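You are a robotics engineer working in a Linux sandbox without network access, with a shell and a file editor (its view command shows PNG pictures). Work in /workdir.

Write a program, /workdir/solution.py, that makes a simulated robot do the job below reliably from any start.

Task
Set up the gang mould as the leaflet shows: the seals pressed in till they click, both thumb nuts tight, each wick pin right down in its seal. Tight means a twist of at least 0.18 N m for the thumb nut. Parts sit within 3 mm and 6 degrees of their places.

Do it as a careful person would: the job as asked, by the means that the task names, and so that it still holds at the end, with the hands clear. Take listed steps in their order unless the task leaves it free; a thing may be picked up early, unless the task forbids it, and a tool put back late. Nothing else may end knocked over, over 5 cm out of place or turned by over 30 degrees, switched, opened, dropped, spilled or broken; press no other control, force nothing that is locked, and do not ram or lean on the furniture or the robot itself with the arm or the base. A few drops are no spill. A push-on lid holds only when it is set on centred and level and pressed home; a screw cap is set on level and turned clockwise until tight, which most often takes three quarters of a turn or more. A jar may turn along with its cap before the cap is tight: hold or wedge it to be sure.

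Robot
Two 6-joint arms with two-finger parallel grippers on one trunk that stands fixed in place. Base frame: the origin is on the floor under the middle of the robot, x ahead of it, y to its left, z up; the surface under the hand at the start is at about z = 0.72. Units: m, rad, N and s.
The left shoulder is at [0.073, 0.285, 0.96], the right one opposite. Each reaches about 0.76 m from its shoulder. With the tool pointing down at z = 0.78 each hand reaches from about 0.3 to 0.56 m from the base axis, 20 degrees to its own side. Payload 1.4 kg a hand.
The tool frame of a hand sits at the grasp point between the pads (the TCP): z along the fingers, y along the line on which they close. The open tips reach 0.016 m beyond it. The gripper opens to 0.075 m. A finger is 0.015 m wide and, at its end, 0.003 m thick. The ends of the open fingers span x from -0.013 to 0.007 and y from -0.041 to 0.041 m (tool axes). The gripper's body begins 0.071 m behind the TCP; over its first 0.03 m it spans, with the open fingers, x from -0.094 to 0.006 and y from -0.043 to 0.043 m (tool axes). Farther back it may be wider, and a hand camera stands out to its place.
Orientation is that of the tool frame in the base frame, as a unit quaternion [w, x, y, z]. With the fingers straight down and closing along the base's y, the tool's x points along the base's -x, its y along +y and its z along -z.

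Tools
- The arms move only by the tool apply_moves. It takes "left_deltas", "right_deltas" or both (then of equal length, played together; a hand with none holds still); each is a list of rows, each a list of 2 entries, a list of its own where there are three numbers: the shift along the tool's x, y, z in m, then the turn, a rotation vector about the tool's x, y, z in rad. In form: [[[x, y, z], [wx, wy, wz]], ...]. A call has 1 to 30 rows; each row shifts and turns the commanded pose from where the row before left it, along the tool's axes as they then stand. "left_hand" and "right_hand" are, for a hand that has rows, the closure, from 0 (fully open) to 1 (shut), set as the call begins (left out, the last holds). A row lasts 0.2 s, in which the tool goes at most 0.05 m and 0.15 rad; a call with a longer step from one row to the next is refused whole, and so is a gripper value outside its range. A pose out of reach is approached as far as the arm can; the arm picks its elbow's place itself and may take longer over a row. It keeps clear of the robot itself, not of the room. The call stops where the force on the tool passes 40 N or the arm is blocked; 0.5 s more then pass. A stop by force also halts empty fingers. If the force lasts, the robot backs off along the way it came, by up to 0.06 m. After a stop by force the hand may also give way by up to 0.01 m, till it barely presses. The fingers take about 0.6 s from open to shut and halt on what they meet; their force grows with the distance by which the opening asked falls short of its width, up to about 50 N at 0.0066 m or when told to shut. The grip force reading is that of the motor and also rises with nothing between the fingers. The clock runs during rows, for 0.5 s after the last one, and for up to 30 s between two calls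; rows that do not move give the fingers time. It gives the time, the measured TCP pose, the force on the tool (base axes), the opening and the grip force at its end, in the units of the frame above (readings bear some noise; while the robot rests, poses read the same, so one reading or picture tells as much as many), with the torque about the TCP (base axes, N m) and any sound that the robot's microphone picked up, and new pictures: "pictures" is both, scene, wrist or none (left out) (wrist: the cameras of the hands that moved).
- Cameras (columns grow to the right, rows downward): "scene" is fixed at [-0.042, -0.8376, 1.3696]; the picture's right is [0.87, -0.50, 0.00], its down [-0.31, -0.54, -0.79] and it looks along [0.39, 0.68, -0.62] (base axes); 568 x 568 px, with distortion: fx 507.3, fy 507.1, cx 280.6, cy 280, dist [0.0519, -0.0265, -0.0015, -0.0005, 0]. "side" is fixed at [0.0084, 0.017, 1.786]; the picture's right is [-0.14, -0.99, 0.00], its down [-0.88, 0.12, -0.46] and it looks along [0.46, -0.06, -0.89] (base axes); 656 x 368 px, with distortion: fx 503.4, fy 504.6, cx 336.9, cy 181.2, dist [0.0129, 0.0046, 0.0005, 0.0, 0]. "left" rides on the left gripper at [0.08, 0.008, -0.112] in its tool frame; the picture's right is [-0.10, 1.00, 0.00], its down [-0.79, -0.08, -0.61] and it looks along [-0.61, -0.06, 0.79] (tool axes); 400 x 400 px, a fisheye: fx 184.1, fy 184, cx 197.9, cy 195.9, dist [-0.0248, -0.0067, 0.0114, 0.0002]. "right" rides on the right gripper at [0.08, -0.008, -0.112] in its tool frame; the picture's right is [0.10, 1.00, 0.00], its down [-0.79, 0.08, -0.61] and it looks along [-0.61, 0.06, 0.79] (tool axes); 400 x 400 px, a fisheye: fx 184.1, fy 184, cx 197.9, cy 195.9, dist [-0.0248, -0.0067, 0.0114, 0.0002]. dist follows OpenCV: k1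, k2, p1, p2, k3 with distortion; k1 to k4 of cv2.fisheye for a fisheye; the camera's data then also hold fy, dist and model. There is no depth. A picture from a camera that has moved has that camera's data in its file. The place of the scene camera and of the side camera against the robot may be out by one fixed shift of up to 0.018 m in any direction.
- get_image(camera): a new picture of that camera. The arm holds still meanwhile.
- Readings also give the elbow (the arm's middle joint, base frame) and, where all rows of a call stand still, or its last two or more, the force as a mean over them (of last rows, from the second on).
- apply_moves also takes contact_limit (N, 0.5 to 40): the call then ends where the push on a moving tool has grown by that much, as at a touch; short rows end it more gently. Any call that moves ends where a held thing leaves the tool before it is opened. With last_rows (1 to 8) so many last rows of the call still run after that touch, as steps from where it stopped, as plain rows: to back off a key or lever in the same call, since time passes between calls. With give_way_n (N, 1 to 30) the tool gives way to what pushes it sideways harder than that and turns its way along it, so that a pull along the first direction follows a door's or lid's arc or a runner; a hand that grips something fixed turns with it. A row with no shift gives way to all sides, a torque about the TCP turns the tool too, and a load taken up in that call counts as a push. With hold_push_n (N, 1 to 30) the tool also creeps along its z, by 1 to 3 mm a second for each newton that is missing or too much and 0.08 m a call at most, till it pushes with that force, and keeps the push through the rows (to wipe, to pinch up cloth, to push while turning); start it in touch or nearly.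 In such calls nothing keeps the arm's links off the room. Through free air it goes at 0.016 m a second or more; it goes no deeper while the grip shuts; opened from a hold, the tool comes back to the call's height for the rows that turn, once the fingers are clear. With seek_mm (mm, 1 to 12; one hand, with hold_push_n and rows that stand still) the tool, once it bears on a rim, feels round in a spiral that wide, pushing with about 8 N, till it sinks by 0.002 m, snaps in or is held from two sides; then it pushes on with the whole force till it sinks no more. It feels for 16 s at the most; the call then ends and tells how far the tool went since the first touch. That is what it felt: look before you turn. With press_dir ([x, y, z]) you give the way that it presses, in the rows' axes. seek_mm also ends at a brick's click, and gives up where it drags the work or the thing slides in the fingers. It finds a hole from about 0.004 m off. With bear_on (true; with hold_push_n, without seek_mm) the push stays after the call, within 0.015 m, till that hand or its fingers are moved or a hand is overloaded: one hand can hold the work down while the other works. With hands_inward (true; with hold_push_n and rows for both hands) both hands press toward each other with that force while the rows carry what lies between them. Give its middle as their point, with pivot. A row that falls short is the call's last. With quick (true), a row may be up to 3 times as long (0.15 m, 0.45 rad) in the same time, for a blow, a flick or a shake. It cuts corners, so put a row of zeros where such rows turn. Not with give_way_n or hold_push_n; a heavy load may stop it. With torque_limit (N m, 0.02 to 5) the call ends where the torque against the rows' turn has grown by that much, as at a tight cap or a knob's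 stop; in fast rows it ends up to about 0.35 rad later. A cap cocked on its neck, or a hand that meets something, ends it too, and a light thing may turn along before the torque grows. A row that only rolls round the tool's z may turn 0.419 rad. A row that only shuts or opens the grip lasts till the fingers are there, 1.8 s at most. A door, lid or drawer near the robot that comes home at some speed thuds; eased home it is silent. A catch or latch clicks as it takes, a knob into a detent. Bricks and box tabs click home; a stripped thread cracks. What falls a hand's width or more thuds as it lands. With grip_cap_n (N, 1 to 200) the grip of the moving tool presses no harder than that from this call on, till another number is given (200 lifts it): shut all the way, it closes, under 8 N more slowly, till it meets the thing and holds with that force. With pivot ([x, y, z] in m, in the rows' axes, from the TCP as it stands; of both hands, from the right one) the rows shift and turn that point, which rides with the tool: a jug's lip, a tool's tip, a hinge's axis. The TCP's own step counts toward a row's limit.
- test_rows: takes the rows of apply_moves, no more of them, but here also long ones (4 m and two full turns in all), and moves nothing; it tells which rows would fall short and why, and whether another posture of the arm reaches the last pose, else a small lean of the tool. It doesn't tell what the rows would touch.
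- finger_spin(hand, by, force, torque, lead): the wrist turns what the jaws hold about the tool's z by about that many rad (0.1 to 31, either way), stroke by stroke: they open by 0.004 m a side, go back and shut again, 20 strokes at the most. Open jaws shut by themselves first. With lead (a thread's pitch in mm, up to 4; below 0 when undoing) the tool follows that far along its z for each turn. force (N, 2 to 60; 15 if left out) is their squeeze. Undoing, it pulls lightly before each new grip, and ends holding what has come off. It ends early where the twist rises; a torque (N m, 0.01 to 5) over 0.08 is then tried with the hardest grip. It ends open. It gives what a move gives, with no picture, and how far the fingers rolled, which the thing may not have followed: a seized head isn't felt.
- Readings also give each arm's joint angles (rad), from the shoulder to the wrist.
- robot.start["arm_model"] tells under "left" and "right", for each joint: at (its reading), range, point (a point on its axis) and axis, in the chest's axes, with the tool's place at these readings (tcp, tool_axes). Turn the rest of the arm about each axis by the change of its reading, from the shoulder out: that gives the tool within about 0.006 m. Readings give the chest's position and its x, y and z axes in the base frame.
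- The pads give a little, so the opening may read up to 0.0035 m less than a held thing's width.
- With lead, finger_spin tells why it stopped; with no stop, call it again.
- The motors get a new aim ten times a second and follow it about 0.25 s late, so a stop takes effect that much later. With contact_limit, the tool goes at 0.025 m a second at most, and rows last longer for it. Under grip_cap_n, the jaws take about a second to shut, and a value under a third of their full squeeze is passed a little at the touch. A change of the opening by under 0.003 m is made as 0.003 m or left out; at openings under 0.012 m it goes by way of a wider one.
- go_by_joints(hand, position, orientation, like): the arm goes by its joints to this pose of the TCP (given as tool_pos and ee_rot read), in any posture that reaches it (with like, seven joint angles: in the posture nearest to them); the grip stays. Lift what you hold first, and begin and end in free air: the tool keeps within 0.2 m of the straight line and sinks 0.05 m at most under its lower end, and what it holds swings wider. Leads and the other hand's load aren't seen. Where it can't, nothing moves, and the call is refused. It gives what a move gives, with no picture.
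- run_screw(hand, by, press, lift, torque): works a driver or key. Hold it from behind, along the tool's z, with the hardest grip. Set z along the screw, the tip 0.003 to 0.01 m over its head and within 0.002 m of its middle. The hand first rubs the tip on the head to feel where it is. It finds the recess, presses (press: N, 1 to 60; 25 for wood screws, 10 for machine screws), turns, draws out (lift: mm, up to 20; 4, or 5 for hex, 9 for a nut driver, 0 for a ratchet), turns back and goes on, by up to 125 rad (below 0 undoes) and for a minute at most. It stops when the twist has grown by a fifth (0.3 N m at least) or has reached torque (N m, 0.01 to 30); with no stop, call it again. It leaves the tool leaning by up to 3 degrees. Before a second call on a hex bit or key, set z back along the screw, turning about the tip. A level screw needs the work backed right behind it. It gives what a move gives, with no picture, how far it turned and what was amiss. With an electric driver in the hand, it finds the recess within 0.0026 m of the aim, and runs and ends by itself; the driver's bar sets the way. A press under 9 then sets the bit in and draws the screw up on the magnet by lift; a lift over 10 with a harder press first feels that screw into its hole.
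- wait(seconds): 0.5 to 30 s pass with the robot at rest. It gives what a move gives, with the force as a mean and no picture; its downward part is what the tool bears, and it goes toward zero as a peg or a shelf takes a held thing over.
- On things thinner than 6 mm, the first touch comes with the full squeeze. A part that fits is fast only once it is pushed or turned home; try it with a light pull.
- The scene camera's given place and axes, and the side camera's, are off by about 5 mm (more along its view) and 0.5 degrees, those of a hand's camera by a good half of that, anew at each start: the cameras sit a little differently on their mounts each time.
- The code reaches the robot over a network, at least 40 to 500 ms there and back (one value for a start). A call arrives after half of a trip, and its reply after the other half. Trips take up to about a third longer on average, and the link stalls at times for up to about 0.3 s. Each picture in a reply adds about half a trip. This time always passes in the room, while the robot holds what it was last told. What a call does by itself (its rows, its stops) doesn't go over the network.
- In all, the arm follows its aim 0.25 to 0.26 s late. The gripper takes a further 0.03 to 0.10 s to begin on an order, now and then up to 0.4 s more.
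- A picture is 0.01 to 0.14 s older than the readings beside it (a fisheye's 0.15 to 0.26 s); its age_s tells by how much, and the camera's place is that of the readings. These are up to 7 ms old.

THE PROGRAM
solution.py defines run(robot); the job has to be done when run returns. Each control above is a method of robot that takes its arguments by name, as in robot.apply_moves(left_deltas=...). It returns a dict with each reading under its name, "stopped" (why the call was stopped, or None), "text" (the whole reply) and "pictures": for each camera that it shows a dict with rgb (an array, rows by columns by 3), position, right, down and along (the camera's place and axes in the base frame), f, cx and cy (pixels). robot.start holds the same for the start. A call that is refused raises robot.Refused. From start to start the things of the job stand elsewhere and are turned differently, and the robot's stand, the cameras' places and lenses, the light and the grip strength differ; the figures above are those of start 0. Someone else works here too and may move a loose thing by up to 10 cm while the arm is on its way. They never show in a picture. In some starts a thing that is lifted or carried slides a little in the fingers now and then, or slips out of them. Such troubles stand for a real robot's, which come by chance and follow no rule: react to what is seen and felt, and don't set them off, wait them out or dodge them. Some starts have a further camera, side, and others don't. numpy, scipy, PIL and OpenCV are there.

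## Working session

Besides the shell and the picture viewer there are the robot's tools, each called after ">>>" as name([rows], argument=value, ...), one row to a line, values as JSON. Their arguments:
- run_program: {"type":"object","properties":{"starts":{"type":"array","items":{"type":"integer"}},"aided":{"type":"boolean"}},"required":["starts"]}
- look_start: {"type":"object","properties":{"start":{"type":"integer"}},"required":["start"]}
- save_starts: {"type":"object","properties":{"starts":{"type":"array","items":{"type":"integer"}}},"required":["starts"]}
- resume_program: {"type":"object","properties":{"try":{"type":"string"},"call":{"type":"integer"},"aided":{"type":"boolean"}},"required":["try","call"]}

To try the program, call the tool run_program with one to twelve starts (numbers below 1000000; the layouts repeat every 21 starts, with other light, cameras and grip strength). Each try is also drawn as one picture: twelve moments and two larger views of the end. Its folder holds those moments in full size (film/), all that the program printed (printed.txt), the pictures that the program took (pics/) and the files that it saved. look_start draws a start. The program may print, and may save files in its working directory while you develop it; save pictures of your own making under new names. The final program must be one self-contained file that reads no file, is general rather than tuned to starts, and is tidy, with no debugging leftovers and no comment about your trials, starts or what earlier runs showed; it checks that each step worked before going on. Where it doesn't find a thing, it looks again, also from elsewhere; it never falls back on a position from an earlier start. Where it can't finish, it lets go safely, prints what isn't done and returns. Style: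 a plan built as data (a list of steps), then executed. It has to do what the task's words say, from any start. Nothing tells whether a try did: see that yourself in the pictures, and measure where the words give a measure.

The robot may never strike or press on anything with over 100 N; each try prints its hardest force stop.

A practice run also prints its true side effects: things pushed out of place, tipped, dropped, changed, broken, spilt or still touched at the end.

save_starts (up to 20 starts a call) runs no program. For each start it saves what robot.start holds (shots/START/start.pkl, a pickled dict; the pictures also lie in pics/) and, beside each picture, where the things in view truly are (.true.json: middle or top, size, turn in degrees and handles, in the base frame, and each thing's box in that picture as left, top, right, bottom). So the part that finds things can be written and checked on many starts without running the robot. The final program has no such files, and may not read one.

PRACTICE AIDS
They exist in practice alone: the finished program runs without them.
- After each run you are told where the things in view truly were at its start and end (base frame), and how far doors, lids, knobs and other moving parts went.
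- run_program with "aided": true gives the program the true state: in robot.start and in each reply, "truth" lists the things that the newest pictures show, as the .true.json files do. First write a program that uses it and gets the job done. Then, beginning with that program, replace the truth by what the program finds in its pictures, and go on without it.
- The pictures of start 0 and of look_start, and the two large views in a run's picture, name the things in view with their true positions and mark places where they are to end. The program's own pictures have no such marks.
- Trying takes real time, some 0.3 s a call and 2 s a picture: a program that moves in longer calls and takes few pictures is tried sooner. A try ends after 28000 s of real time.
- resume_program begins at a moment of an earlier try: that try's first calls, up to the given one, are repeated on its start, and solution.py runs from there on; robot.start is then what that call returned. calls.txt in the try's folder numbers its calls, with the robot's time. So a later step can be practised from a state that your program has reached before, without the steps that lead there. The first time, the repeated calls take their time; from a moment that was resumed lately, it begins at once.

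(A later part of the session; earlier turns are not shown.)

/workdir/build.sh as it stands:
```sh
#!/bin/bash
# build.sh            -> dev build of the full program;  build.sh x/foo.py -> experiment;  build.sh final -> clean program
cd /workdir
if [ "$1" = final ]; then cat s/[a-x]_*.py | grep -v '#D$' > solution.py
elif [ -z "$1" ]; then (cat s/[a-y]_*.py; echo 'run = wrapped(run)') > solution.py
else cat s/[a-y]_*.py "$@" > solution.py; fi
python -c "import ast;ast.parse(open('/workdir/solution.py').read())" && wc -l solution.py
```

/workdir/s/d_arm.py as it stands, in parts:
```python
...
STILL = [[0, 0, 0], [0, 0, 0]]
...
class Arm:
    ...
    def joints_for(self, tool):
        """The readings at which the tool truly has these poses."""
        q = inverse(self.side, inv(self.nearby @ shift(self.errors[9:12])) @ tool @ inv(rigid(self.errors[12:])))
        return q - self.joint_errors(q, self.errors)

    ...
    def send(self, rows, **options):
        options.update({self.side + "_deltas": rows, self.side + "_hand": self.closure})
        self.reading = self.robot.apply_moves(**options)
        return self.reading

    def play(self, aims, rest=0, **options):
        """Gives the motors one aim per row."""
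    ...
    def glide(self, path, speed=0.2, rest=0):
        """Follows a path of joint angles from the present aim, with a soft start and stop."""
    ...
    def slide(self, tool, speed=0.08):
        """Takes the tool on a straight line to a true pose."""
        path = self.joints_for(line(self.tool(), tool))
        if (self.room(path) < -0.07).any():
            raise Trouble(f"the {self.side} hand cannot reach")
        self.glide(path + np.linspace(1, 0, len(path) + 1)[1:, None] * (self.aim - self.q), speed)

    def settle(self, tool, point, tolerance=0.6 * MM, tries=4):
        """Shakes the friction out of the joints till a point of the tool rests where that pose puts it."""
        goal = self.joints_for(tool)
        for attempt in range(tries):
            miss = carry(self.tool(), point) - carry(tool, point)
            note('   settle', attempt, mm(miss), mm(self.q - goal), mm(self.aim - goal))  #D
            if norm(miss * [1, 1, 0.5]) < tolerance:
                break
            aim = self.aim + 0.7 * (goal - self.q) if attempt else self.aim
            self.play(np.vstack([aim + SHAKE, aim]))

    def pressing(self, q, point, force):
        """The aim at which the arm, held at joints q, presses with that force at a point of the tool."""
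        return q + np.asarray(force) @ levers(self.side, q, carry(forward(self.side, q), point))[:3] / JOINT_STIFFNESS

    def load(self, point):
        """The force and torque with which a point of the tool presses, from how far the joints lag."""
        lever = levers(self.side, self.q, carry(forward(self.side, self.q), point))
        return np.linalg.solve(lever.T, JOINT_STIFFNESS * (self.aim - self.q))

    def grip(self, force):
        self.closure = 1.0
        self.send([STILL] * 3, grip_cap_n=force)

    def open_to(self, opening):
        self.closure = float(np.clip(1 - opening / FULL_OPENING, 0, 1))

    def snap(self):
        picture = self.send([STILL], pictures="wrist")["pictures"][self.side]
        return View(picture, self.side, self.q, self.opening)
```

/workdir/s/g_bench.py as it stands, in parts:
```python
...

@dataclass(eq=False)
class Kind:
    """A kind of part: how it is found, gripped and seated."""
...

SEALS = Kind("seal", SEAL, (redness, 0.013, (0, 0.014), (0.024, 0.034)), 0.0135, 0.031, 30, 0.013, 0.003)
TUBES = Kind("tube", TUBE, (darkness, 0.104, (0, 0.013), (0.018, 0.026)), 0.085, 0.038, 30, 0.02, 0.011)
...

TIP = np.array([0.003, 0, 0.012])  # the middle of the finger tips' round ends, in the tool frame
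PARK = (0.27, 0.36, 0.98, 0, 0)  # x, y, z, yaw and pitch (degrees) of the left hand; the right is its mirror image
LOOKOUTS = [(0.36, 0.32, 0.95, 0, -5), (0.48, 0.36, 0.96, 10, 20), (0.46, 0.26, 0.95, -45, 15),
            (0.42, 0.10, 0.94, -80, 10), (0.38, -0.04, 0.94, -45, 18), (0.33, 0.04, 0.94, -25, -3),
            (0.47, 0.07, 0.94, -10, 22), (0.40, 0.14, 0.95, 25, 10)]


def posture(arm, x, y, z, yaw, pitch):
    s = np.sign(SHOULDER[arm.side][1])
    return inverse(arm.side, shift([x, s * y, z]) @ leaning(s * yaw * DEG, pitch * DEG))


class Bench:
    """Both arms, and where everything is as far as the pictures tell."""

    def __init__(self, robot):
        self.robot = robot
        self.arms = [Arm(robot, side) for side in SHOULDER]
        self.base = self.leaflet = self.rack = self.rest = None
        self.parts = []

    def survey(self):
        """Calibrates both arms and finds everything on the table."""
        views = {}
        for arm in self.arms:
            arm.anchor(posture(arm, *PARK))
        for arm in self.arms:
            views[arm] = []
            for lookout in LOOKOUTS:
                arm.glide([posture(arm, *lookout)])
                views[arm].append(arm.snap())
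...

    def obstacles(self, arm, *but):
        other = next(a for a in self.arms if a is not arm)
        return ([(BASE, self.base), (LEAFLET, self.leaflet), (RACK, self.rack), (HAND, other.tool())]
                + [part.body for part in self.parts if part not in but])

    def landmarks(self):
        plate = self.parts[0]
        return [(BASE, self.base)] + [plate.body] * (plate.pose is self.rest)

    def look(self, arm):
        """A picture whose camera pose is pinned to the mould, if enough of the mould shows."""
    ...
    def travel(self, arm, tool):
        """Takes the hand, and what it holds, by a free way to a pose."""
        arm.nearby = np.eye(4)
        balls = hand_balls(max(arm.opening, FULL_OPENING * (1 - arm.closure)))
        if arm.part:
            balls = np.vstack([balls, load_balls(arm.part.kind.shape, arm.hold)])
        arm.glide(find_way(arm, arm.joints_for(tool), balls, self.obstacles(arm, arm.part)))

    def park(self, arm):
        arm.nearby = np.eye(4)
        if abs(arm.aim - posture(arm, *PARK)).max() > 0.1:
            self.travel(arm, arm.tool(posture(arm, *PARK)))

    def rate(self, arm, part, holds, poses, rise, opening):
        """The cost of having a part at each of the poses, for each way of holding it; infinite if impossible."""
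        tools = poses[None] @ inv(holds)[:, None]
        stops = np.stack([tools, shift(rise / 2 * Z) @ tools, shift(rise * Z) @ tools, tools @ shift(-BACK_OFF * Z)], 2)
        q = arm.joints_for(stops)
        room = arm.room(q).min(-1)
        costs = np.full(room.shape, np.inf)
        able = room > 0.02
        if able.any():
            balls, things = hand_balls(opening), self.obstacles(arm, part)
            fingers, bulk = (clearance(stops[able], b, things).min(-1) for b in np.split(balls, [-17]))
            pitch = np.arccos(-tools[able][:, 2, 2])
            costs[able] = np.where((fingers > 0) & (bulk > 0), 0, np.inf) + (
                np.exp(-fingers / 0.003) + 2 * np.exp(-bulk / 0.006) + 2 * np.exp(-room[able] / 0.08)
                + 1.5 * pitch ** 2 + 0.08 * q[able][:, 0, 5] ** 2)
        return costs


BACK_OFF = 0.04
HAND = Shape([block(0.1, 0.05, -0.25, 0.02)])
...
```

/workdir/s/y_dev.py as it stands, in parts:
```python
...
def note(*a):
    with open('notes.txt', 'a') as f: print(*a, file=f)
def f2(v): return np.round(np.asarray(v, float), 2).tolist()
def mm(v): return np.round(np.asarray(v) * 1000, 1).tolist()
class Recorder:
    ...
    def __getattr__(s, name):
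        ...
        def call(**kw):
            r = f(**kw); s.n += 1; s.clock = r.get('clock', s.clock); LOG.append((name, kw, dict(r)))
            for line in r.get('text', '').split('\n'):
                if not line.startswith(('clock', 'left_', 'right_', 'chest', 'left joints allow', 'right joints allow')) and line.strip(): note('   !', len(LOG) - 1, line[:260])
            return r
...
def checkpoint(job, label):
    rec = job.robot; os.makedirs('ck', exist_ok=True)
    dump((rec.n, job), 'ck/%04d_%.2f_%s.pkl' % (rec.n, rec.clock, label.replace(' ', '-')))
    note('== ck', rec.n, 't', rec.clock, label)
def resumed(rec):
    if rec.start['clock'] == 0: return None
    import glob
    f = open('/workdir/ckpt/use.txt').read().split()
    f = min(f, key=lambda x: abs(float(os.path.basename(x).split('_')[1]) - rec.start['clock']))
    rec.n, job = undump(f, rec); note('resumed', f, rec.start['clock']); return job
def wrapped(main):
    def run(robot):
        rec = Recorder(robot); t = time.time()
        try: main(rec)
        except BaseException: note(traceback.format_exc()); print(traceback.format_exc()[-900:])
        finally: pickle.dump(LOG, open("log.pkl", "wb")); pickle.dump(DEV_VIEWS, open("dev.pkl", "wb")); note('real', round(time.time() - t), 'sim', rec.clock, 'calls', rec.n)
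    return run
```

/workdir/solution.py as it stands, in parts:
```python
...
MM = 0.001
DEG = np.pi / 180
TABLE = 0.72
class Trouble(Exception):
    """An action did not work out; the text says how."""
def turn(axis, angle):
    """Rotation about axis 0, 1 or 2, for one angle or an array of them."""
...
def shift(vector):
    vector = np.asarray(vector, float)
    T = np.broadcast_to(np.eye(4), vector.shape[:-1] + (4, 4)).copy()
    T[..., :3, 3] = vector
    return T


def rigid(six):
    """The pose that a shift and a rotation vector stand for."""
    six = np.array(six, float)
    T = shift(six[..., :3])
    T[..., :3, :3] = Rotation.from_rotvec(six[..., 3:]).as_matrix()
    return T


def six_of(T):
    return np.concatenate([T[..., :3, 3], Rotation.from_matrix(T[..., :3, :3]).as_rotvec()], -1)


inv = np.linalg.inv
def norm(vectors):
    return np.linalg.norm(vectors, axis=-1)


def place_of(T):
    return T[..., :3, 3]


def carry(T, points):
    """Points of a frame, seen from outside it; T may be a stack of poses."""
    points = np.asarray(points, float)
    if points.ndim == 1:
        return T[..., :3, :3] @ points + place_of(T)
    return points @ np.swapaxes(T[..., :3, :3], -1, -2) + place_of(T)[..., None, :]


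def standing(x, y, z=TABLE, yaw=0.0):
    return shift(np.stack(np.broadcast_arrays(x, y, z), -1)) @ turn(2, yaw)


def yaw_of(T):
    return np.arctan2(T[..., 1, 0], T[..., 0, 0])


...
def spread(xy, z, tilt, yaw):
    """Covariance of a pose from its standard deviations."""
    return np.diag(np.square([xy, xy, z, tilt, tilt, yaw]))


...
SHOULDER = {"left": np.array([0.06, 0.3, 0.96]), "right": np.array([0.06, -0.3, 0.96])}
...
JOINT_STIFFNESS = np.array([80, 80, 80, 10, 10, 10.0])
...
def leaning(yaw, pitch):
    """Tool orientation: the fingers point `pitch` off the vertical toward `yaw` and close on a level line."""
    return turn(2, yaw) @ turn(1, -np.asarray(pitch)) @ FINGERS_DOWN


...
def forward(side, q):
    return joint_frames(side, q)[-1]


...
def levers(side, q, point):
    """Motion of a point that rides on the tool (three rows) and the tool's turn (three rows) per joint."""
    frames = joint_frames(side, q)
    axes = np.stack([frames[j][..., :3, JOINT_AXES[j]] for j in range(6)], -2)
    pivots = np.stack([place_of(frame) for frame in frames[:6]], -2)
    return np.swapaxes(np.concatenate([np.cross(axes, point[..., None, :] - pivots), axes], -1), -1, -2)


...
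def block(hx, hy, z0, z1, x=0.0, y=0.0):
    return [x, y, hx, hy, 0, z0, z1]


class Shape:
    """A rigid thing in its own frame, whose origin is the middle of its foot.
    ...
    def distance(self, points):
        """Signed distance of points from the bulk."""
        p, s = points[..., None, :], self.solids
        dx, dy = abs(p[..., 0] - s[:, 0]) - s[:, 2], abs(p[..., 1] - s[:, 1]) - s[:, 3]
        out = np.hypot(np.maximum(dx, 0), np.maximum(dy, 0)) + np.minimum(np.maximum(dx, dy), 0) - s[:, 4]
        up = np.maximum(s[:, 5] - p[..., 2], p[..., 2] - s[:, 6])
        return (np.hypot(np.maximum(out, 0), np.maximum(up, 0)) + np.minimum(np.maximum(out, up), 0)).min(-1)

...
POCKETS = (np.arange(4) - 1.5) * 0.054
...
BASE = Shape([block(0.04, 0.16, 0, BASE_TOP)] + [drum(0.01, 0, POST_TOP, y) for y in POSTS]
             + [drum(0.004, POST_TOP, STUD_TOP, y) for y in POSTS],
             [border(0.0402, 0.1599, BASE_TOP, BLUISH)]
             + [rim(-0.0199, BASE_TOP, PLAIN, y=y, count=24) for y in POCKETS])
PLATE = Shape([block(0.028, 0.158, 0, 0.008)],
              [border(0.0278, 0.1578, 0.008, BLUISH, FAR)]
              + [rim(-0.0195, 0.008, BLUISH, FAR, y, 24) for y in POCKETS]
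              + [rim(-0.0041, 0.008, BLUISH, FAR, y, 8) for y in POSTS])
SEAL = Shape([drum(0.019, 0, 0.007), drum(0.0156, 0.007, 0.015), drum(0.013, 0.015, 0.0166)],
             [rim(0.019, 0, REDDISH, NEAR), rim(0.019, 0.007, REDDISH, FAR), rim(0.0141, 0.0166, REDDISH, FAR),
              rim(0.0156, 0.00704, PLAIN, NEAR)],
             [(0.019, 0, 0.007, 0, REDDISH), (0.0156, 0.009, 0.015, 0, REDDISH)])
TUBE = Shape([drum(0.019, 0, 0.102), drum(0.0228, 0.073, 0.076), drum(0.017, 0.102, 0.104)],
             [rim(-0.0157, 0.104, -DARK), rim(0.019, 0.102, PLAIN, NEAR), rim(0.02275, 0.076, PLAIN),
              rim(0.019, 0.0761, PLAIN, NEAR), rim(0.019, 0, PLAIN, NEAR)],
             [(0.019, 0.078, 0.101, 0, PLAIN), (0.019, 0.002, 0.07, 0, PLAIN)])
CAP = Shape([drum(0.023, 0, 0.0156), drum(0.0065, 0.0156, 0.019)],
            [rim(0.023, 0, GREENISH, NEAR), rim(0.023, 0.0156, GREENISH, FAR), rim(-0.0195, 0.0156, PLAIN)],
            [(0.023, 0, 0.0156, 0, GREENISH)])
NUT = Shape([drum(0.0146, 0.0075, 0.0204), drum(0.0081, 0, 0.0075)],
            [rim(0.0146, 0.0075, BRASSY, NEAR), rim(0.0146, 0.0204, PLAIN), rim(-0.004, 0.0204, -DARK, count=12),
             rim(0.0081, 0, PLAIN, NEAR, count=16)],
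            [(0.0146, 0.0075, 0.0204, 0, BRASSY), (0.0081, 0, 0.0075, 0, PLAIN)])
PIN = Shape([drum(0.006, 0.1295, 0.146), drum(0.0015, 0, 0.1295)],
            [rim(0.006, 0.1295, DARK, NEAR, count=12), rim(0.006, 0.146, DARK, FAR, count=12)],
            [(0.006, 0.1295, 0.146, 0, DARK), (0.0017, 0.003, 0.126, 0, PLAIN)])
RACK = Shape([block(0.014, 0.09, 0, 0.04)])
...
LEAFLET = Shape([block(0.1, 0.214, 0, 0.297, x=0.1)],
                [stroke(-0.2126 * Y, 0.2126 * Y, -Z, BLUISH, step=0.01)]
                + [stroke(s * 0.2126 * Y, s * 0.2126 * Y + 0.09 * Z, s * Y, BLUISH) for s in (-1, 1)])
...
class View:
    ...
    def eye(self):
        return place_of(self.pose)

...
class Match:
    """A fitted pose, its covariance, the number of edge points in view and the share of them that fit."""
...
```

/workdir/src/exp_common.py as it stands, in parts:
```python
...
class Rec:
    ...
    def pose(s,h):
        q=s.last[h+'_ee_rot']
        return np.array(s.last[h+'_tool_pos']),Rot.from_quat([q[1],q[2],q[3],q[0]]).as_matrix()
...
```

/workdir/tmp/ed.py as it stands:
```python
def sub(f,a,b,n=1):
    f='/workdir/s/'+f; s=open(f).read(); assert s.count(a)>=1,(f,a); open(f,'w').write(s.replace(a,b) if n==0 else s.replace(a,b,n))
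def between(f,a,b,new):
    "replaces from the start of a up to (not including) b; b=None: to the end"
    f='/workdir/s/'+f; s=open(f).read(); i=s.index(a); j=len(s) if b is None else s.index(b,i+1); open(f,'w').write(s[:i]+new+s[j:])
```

```bash
cd /workdir
python - <<'E'
exec(open('/workdir/tmp/ed.py').read())
between('g_bench.py','@dataclass(eq=False)\nclass Kind','@dataclass(eq=False)\nclass Part','''TIP = np.array([0.003, 0, 0.012])  # the middle of the finger tips' round ends, in the tool frame
BACK_OFF = 0.04
HAND = Shape([block(0.1, 0.05, -0.25, 0.02)])
PITCHES = np.arange(-25, 66, 5) * DEG
YAWS = np.arange(-140, 141, 10) * DEG


def grips(height, yaws=(0,), places=(0,)):
    """Poses in the tool's frame of a part that is gripped at that height, for each lean of the hand."""
    return inv([shift([0, y, height]) @ leaning(yaw, pitch) @ shift(-TIP)
                for yaw, y, pitch in product(yaws, places, PITCHES)])


@dataclass(eq=False)
class Kind:
    """A kind of part: how it is found, gripped and seated."""
    name: str
    shape: Shape
    spot: tuple  # colour, height, and the radii of the spot and of its surround
    holds: np.ndarray
    width: float  # across the fingers
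    squeeze: float
    seat: float  # height of its foot in the mould
    entry: float  # length of the straight way down into its seat
    exit: float = 0.012  # length of the straight way up from where it waits
    yaws: tuple = tuple(YAWS)  # turns about its axis that leave it the same
    squashes: tuple = (1.0,)  # shares of its width that may be left in the grip


''')
between('g_bench.py','SEALS = Kind','PARK =','''SEALS = Kind("seal", SEAL, (redness, 0.013, (0, 0.014), (0.024, 0.034)), grips(0.015), 0.031, 16, 0.012, 0.004,
             squashes=(1.0, 0.95, 0.9, 0.85))
TUBES = Kind("tube", TUBE, (darkness, 0.104, (0, 0.013), (0.018, 0.026)), grips(0.085), 0.038, 200, 0.019, 0.011)
PLATES = Kind("plate", PLATE, (), grips(0.002, (-90 * DEG, 90 * DEG), (-0.027, 0, 0.027)), 0.056, 200, 0.0965, 0.037,
              yaws=(0.0,))
NUTS = Kind("nut", NUT, (brassiness, 0.015, (0.004, 0.013), (0.021, 0.03)), grips(0.012), 0.029, 25, 0.1045, 0.029)
CAPS = Kind("cap", CAP, (greenness, 0.013, (0.01, 0.022), (0.03, 0.04)), grips(0.0075), 0.046, 20, 0.114, 0.01)
PINS = Kind("pin", PIN, (darkness, 0.141, (0, 0.006), (0.012, 0.02)), grips(0.1335), 0.012, 30, 0.015, 0.118, 0.045)

''')
between('g_bench.py','    def obstacles(','    def landmarks','''    def other(self, arm):
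        return next(a for a in self.arms if a is not arm)

    def obstacles(self, but=None):
        return ([(BASE, self.base), (LEAFLET, self.leaflet), (RACK, self.rack)]
                + [part.body for part in self.parts if part is not but])

''')
sub('g_bench.py','balls, self.obstacles(arm, arm.part)))','balls, things))')
sub('g_bench.py','        arm.glide(find_way','        things = self.obstacles(arm.part) + [(HAND, self.other(arm).tool())]\n        arm.glide(find_way')
sub('g_bench.py','self.obstacles(arm, part)','self.obstacles(part)')
between('g_bench.py','        return costs\n',None,'        return costs\n\n\n')
between('d_arm.py','    def pressing(','    def grip(','''    def pressing(self, q, point, force):
        """The aim at which the arm, held at joints q, presses with that force at a point of the tool."""
        return q + np.asarray(force) @ levers(self.side, q, carry(forward(self.side, q), point))[:3] / JOINT_STIFFNESS

    def press(self, q, point, force):
        """Presses down with that force, as straight as the soft joints allow."""
        lever = levers(self.side, q, carry(forward(self.side, q), point))[:3]
        stiffest = np.linalg.solve(lever / JOINT_STIFFNESS @ lever.T, Z)
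        for share in np.linspace(0, 1, 6):
            aim = self.pressing(q, point, -force * (share * stiffest / stiffest[2] + (1 - share) * Z))
            lag = six_of(inv(forward(self.side, q)) @ forward(self.side, aim))
            if norm(lag[:3]) < 0.088 and norm(lag[3:]) < 0.22:
                break
        note('   press', force, f2(share), mm(norm(lag[:3])), mm(norm(lag[3:])), f2(stiffest / stiffest[2]))  #D
        self.glide([aim], 0.1)

    def wiggle(self, q, point, down, sideways):
        """Presses down lightly while a sideways push goes round and round."""
        angles = np.arange(14) * 2 * np.pi / 5
        push = sideways * np.sin(np.linspace(0.3, np.pi, len(angles)))
        self.play(self.pressing(q, point, np.c_[push * np.cos(angles), push * np.sin(angles), 0 * push - down]))

''')
sub('d_arm.py',"            note('   settle', attempt, mm(miss), mm(self.q - goal), mm(self.aim - goal))  #D\n","            note('   settle', attempt, mm(miss))  #D\n")
sub('y_dev.py',"('clock', 'left_',","('clock', 'stops so far', 'left_',")
E
cat > s/h_handling.py <<'E'
# ---------------------------------------------------------------- taking and placing

HOVER = 0.005
NUDGES = MM * np.array([[0, 0], [0, 0], [1.2, 0], [-1.2, 0], [0, 1.2], [0, -1.2], [1.5, 1.5], [-1.5, -1.5], [1.5, -1.5],
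                        [-1.5, 1.5]])


@dataclass
class Move:
    """One way to carry a part: by which arm, in which hold, turned how at the start, and to which pose."""
    cost: float
    arm: Arm
    part: Part
    hold: np.ndarray
    yaw: float
    goal: np.ndarray
    final: bool


class Handler(Bench):
    """Takes parts up and brings them to their places."""

    def choose(self, kind, seat):
        """The best move that brings a part of this kind to the seat, or to where the other hand can take it."""
        def taking(arm, part, pose):
            return self.rate(arm, part, kind.holds, pose @ turn(2, kind.yaws), kind.exit, kind.width + 0.016)

        def best(goal, costs, extra, final):
            moves = []
            for (arm, part), first in takes.items():
                total = first.min(1) + costs[arm].min(1)
                k = total.argmin()
                moves.append(Move(total[k] + extra, arm, part, kind.holds[k], kind.yaws[first[k].argmin()],
                                  goal @ turn(2, kind.yaws[costs[arm][k].argmin()]), final))
            return min(moves, key=lambda move: move.cost)

        free = [part for part in self.parts if part.kind is kind and not part.seated]
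        if not free:
            raise Trouble(f"no {kind.name} is left")
        takes = {(arm, part): taking(arm, part, part.pose) for arm, part in product(self.arms, free)}
        seating = {arm: self.rate(arm, free[0], kind.holds, seat @ turn(2, kind.yaws), kind.entry + HOVER,
                                  kind.width + 0.005) for arm in self.arms}
        move = best(seat, seating, 0, True)
        if move.cost > 2.2 and kind not in (PLATES, PINS):
            for spot in self.free_spots():
                resting = {arm: taking(arm, None, spot) for arm in self.arms}
                onward = min((resting[arm].min(1) + seating[arm].min(1)).min() for arm in self.arms)
                move = min(move, best(spot, resting, onward + 0.5, False), key=lambda move: move.cost)
        if move.cost == np.inf:
            raise Trouble(f"no hand can bring a {kind.name} to its place")
        return move

    def free_spots(self):
        """A few places on the table, within both hands' reach, with nothing near them."""
        cells = np.array(list(product(np.arange(0.28, 0.47, 0.015), np.arange(-0.3, 0.3, 0.015), [TABLE])))
        gaps = np.min([shape.distance(carry(inv(pose), cells + 0.01 * Z)) for shape, pose in self.obstacles()], 0)
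        scores = np.minimum(gaps, 0.07) - 0.1 * abs(cells[:, 1]) - 0.1 * abs(cells[:, 0] - 0.36)
        scores[(gaps < 0.04) | (cells[:, 0] < self.base[0, 3] - 0.22)] = -1
        spots = []
        while len(spots) < 5 and scores.max() > -1:
            spots.append(cells[scores.argmax()])
            scores[norm(cells - spots[-1]) < 0.06] = -1
        return [shift(spot) for spot in spots]

    def locate(self, part, view):
        """Measures a standing part in a close view."""
        others = [other.body for other in self.parts if other is not part]
        slack = spread(0.004, 0.001, 1e-5, 0.01 if part.kind is PLATES else 1e-5)
        match = fit([view], [part.body], slack, (6, 4, 3, 2, 1.5, 1), blockers=others)
        note('   locate', part.kind.name, match.count, f2(match.support), mm(place_of(match.pose) - place_of(part.pose)))  #D
        if match.support < 0.45:
            raise Trouble(f"the {part.kind.name} is not where it was")
        part.pose = match.pose

    def measure_hold(self, arm):
        """Measures how the part lies between the fingers."""
        view, part = self.look(arm), arm.part
        frame = arm.tool() @ shift(TIP)
        slack = np.diag(np.square([0.0015, 0.0005, 0.0015, 0.008, 0.025, 0.008]))
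        others = [other.body for other in self.parts if other is not part]
        matches = [fit([view], [(part.kind.shape, arm.tool() @ np.diag([1, share, 1, 1]) @ arm.hold)], slack,
                       (4, 3, 2, 1.5, 1), frame, others) for share in part.kind.squashes]
        match = max(matches, key=lambda match: match.support)
        note('   hold', match.count, f2([m.support for m in matches]), mm(six_of(inv(frame) @ match.pose)), mm(arm.opening))  #D
        if match.support < 0.45:
            raise Trouble(f"the {part.kind.name} is not seen in the hand")
        arm.hold = shift(TIP) @ inv(frame) @ match.pose @ shift(-TIP) @ arm.hold
        part.pose = arm.tool() @ arm.hold

    def pick(self, arm, part, hold, yaw):
        kind = part.kind

        def grasp():
            return part.pose @ turn(2, yaw) @ inv(hold)

        self.park(self.other(arm))
        arm.open_to(kind.width + 0.02)
        self.travel(arm, grasp() @ shift(-BACK_OFF * Z))
        for _ in range(2):
            self.locate(part, self.look(arm))
            arm.slide(grasp())
        arm.settle(grasp(), TIP, 1.2 * MM)
        arm.grip(kind.squeeze)
        note('   gripped', mm(arm.opening), arm.reading[arm.side + '_grasp_force'])  #D
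        if abs(arm.opening - kind.width) > 0.006:
            raise Trouble(f"the fingers missed the {kind.name}")
        arm.part, arm.hold = part, hold @ shift(six_of(inv(arm.tool() @ hold) @ part.pose @ turn(2, yaw))[:3])
        arm.hold[1, 3] = hold[1, 3]
        arm.slide(shift(kind.exit * Z) @ arm.tool())
        self.measure_hold(arm)

    def steer(self, arm, pose, tolerance=1.0 * MM):
        """Brings the held part to a pose in free air, by eye."""
        for _ in range(3):
            self.measure_hold(arm)
            miss = place_of(arm.part.pose) - place_of(pose)
            note('   steer', mm(miss), mm(arm.part.pose[:2, 2]))  #D
            if norm(miss * [1, 1, 0.3]) < tolerance:
                break
            arm.slide(pose @ inv(arm.hold))
            arm.settle(pose @ inv(arm.hold), place_of(arm.hold), 0.8 * tolerance, 3)

    def height(self, arm, pose):
        """How far the held part's foot is above a pose."""
        note('   at', mm(carry(arm.tool(), place_of(arm.hold)) - place_of(pose)), mm((arm.tool() @ arm.hold)[:2, 2]), arm.reading[arm.side + '_wrist_force'], mm(arm.opening))  #D
        return (arm.tool() @ arm.hold)[2, 3] - pose[2, 3]

    def enter(self, arm, mouth, bite):
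        """Gets the held part's foot that far into the mouth of its seat."""
        self.travel(arm, shift(3 * HOVER * Z) @ mouth @ inv(arm.hold))
        for x, y in NUDGES:
            self.steer(arm, shift([x, y, HOVER]) @ mouth)
            tool = shift([x, y, -bite]) @ mouth @ inv(arm.hold)
            arm.slide(tool, 0.03)
            self.height(arm, mouth)  #D
            arm.wiggle(arm.joints_for(tool), place_of(arm.hold), 2.0, 1.2)
            if self.height(arm, mouth) < -0.55 * bite:
                return
            arm.glide([arm.joints_for(shift([x, y, HOVER]) @ mouth @ inv(arm.hold))], 0.05)
        raise Trouble(f"the {arm.part.kind.name} does not go into its place")

    def let_go(self, arm, margin=0.008):
        part = arm.part
        arm.glide([arm.q])
        part.pose = arm.tool() @ arm.hold
        arm.open_to(arm.opening + margin)
        arm.part = None
        arm.send([STILL] * 2)
        arm.slide(arm.tool() @ shift(-BACK_OFF * Z))

    def set_down(self, arm, goal):
        """Stands the held part on the table."""
        part = arm.part
        self.travel(arm, shift(0.012 * Z) @ goal @ inv(arm.hold))
        self.measure_hold(arm)
        arm.slide(goal @ inv(arm.hold), 0.04)
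        arm.press(arm.joints_for(goal @ inv(arm.hold)), place_of(arm.hold), 1.5)
        self.let_go(arm, 0.016)
        part.pose = standing(*place_of(part.pose)[:2])

    def fetch(self, kind, seat):
        """Gets a part of this kind into a hand that can seat it; returns that arm and the pose to give the part."""
        for _ in range(3):
            move = self.choose(kind, seat)
            note('move', kind.name, move.arm.side, f2([move.cost, np.arccos(-move.hold[2, 2]) / DEG, move.yaw / DEG, yaw_of(move.goal) / DEG]), mm(place_of(move.part.pose)), move.final or mm(place_of(move.goal)))  #D
            self.pick(move.arm, move.part, move.hold, move.yaw)
            if move.final:
                return move.arm, move.goal
            self.set_down(move.arm, move.goal)
        raise Trouble(f"no hand can bring a {kind.name} to its place")


E
cat > x/e2.py <<'E'
def tr(b, arm, name):
    t = [t for t in arm.reading.get('truth', []) if name in t['name']]
    return [(t['centre'], t['tilt']) for t in t if abs(t['centre'][0] - b.base[0, 3]) < .04 and abs(t['centre'][1] - b.base[1, 3]) < .15]
def main(robot):
    b = resumed(robot)
    if b is None:
        b = Handler(robot); b.survey(); checkpoint(b, 'surveyed')
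    b.__class__ = Handler
    for a in b.arms: a.part = a.hold = None
    for kind, ys in ((SEALS, POCKETS), (TUBES, POCKETS), (PLATES, [0])):
      for y in ys:
        seat = b.base @ shift([0, y, kind.seat])
        if any(p.seated and p.kind is kind and norm(place_of(p.pose) - place_of(seat)) < .01 for p in b.parts): continue
        arm, goal = b.fetch(kind, seat); p = arm.part; foot = place_of(arm.hold)
        b.enter(arm, shift(kind.entry * Z) @ goal, min(kind.entry, .008)); foot = place_of(arm.hold)
        if kind is PLATES:
            for z in (.02, .01, 0):
                T = shift(z * Z) @ goal @ inv(arm.hold); arm.slide(T, .03); arm.wiggle(arm.joints_for(T), foot, 2., 1.2); b.height(arm, goal); b.measure_hold(arm)
        b.height(arm, goal); q = arm.q
        for F in ((18, 22, 26, 30) if kind is SEALS else (5, 10, 15)):
            arm.press(q, foot, F); b.height(arm, goal)
            if 'snap' in arm.reading['text']: break
        b.let_go(arm); p.seated = True; p.pose = seat; v = b.look(arm); note(tr(b, arm, kind.name))
        m = fit([v], [(kind.shape, goal)], spread(.002, .002, .03, 1e-5), (3, 2, 1.5, 1), blockers=[o.body for o in b.parts if o is not p]); note('  seen', mm(six_of(inv(goal) @ m.pose)), f2(m.support))
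        checkpoint(b, kind.name)
run = wrapped(main)
E
./build.sh x/e2.py
cat > tmp/dry.py <<'E'
# dry run from a checkpoint with an ideal arm and blind (always agreeing) vision: catches crashes, shows the chosen moves
import sys,pickle,os,numpy as np
src=open('/workdir/solution.py').read(); log=pickle.load(open('/workdir/runs/007_start9/log.pkl','rb')); os.makedirs('/workdir/tmp/rp',exist_ok=True); os.chdir('/workdir/tmp/rp'); open('notes.txt','w')
exec(src)
def fit(views,things,cov,scales,frame=None,blockers=()): return Match(things[0][1] if frame is None else frame,cov,100,1.)
def sight(*a,**k): return None
class Fake:
    class Refused(Exception): pass
    start=dict(log[36][2]); start['clock']=float(sys.argv[1]) if sys.argv[1:] else 63.8
    last=dict(start); pics={**log[35][2]['pictures'],**[e for e in log[1:] if 'left' in e[2].get('pictures',{})][0][2]['pictures']}
    def __getattr__(s,name):
        def f(**kw):
            r=dict(s.last); r['stopped']=None; r['text']='heard: snap'; r['heard']='snap'
            for h in SHOULDER:
                if h+'_deltas' in kw:
                    fr=sys._getframe(2); arm=fr.f_locals['self']; T=forward(h,arm.aim)
                    if s.__dict__.get('more'): T=s.T
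                    for row in kw[h+'_deltas']:
                        assert norm(row[0])<=.05 and norm(row[1])<=.15,row
                        T=T@rigid(np.r_[row[0],row[1]])
                    s.T=T; s.more=len(kw[h+'_deltas'])==30; names=[sys._getframe(k).f_code.co_name for k in range(2,6)]
                    if not {'press','wiggle'}&set(names):
                        x,y,z,w=Rotation.from_matrix(T[:3,:3]).as_quat(); r[h+'_ee_rot']=[w,x,y,z]; r[h+'_tool_pos']=place_of(T)
                    r['pictures']=s.pics; r['clock']+=.2*len(kw[h+'_deltas'])+.5
                    if arm.closure<1: r[h+'_gripper_width']=.075*(1-arm.closure)
                    elif 'grip' in names:
                        for k in range(3,6):
                            if 'kind' in sys._getframe(k).f_locals: r[h+'_gripper_width']=sys._getframe(k).f_locals['kind'].width; break
            s.last=r; return r
        return f
run(Fake())
E
time python tmp/dry.py; grep -v '^   ' tmp/rp/notes.txt | grep -v 'seen\|^\[\]' | cut -c1-200
```

```text
1293 solution.py
resumed /workdir/runs/007_start9/ck/0036_63.80_surveyed.pkl 63.8
move seal right [0.21, 5.0, 70.0, 51.97] [261.2, 79.9, 720.0] True
== ck 55 t 88.10000000000004 seal
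move seal left [0.66, 20.0, 60.0, -38.03] [293.0, 333.7, 720.0] True
== ck 75 t 117.70000000000007 seal
move seal left [0.42, 15.0, -30.0, -38.03] [458.7, 208.3, 720.0] True
== ck 94 t 142.20000000000005 seal
move seal left [1.27, 0.0, -110.0, -128.03] [412.4, 312.1, 720.0] True
== ck 113 t 166.89999999999995 seal
move tube right [1.02, 30.0, 60.0, 21.97] [326.0, 209.1, 720.0] True
== ck 133 t 196.69999999999985 tube
move tube left [0.68, 25.0, 10.0, -48.03] [389.0, 388.3, 720.0] True
== ck 153 t 222.49999999999972 tube
move tube left [0.44, 20.0, 0.0, -58.03] [487.2, 297.5, 720.0] True
== ck 172 t 245.9999999999996 tube
move tube left [1.66, 40.0, 0.0, -58.03] [677.0, 260.9, 720.0] True
== ck 191 t 269.89999999999947 tube
move plate right [0.43, 10.0, 0.0, 1.97] [340.0, -42.0, 732.0] True
== ck 220 t 310.79999999999933 plate
real 11 sim 310.79999999999933 calls 220
real	0m11.284s
user	0m11.112s
sys	0m0.254s
```

>>> resume_program(try="007_start9", call=36, aided=true)

```text
start 9: the program ran to its end; ended at 674 s after 326 calls; force stops 0; side effects: none; picture: runs/012_start9/film.png
truly, at the start (base frame, m): mould tube middle [0.404, 0.394, 0.772], turned 115.0 degrees; centring cap middle [0.636, -0.354, 0.729], turned 35.0 degrees; wick pin middle [0.559, -0.266, 0.797], turned -90.0 degrees; mould tube middle [0.335, 0.217, 0.772], turned -16.0 degrees; centring cap middle [0.486, -0.396, 0.729], turned -82.0 degrees; wick pin middle [0.559, -0.312, 0.797], turned -90.0 degrees; mould tube middle [0.5, 0.3, 0.772], turned -168.0 degrees; centring cap middle [0.263, -0.065, 0.729], turned -88.0 degrees; wick pin middle [0.56, -0.357, 0.797], turned -90.0 degrees; mould tube middle [0.689, 0.257, 0.772], turned 151.0 degrees; centring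 cap middle [0.402, -0.477, 0.729], turned 43.0 degrees; wick pin middle [0.561, -0.404, 0.797], turned -90.0 degrees; clamp plate middle [0.34, -0.035, 0.736], turned -90.0 degrees; tip seal middle [0.266, 0.09, 0.729], turned -69.0 degrees; tip seal middle [0.306, 0.341, 0.729], turned 119.0 degrees; tip seal middle [0.468, 0.211, 0.729], turned -86.0 degrees
truly, at the end (base frame, m): mould tube middle [0.475, -0.062, 0.792], turned 56.0 degrees; centring cap middle [0.636, -0.354, 0.729], turned 35.0 degrees; wick pin middle [0.559, -0.266, 0.797], turned -90.0 degrees; mould tube middle [0.474, -0.116, 0.792], turned -54.0 degrees; centring cap middle [0.486, -0.396, 0.729], turned -82.0 degrees; wick pin middle [0.559, -0.312, 0.797], turned -90.0 degrees; mould tube middle [0.475, -0.008, 0.792], turned 134.0 degrees; centring cap middle [0.263, -0.065, 0.729], turned -88.0 degrees; wick pin middle [0.56, -0.357, 0.797], turned -90.0 degrees; mould tube middle [0.474, 0.046, 0.792], turned 93.0 degrees; centring cap middle [0.402, -0.477, 0.729], turned 43.0 degrees; wick pin middle [0.561, -0.404, 0.797], turned -90.0 degrees; clamp plate middle [0.475, -0.034, 0.82], turned -90.0 degrees; tip seal middle [0.475, -0.116, 0.741], turned -85.0 degrees; tip seal middle [0.475, -0.008, 0.741], turned -93.0 degrees; tip seal middle [0.475, 0.046, 0.741], turned -110.0 degrees
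```

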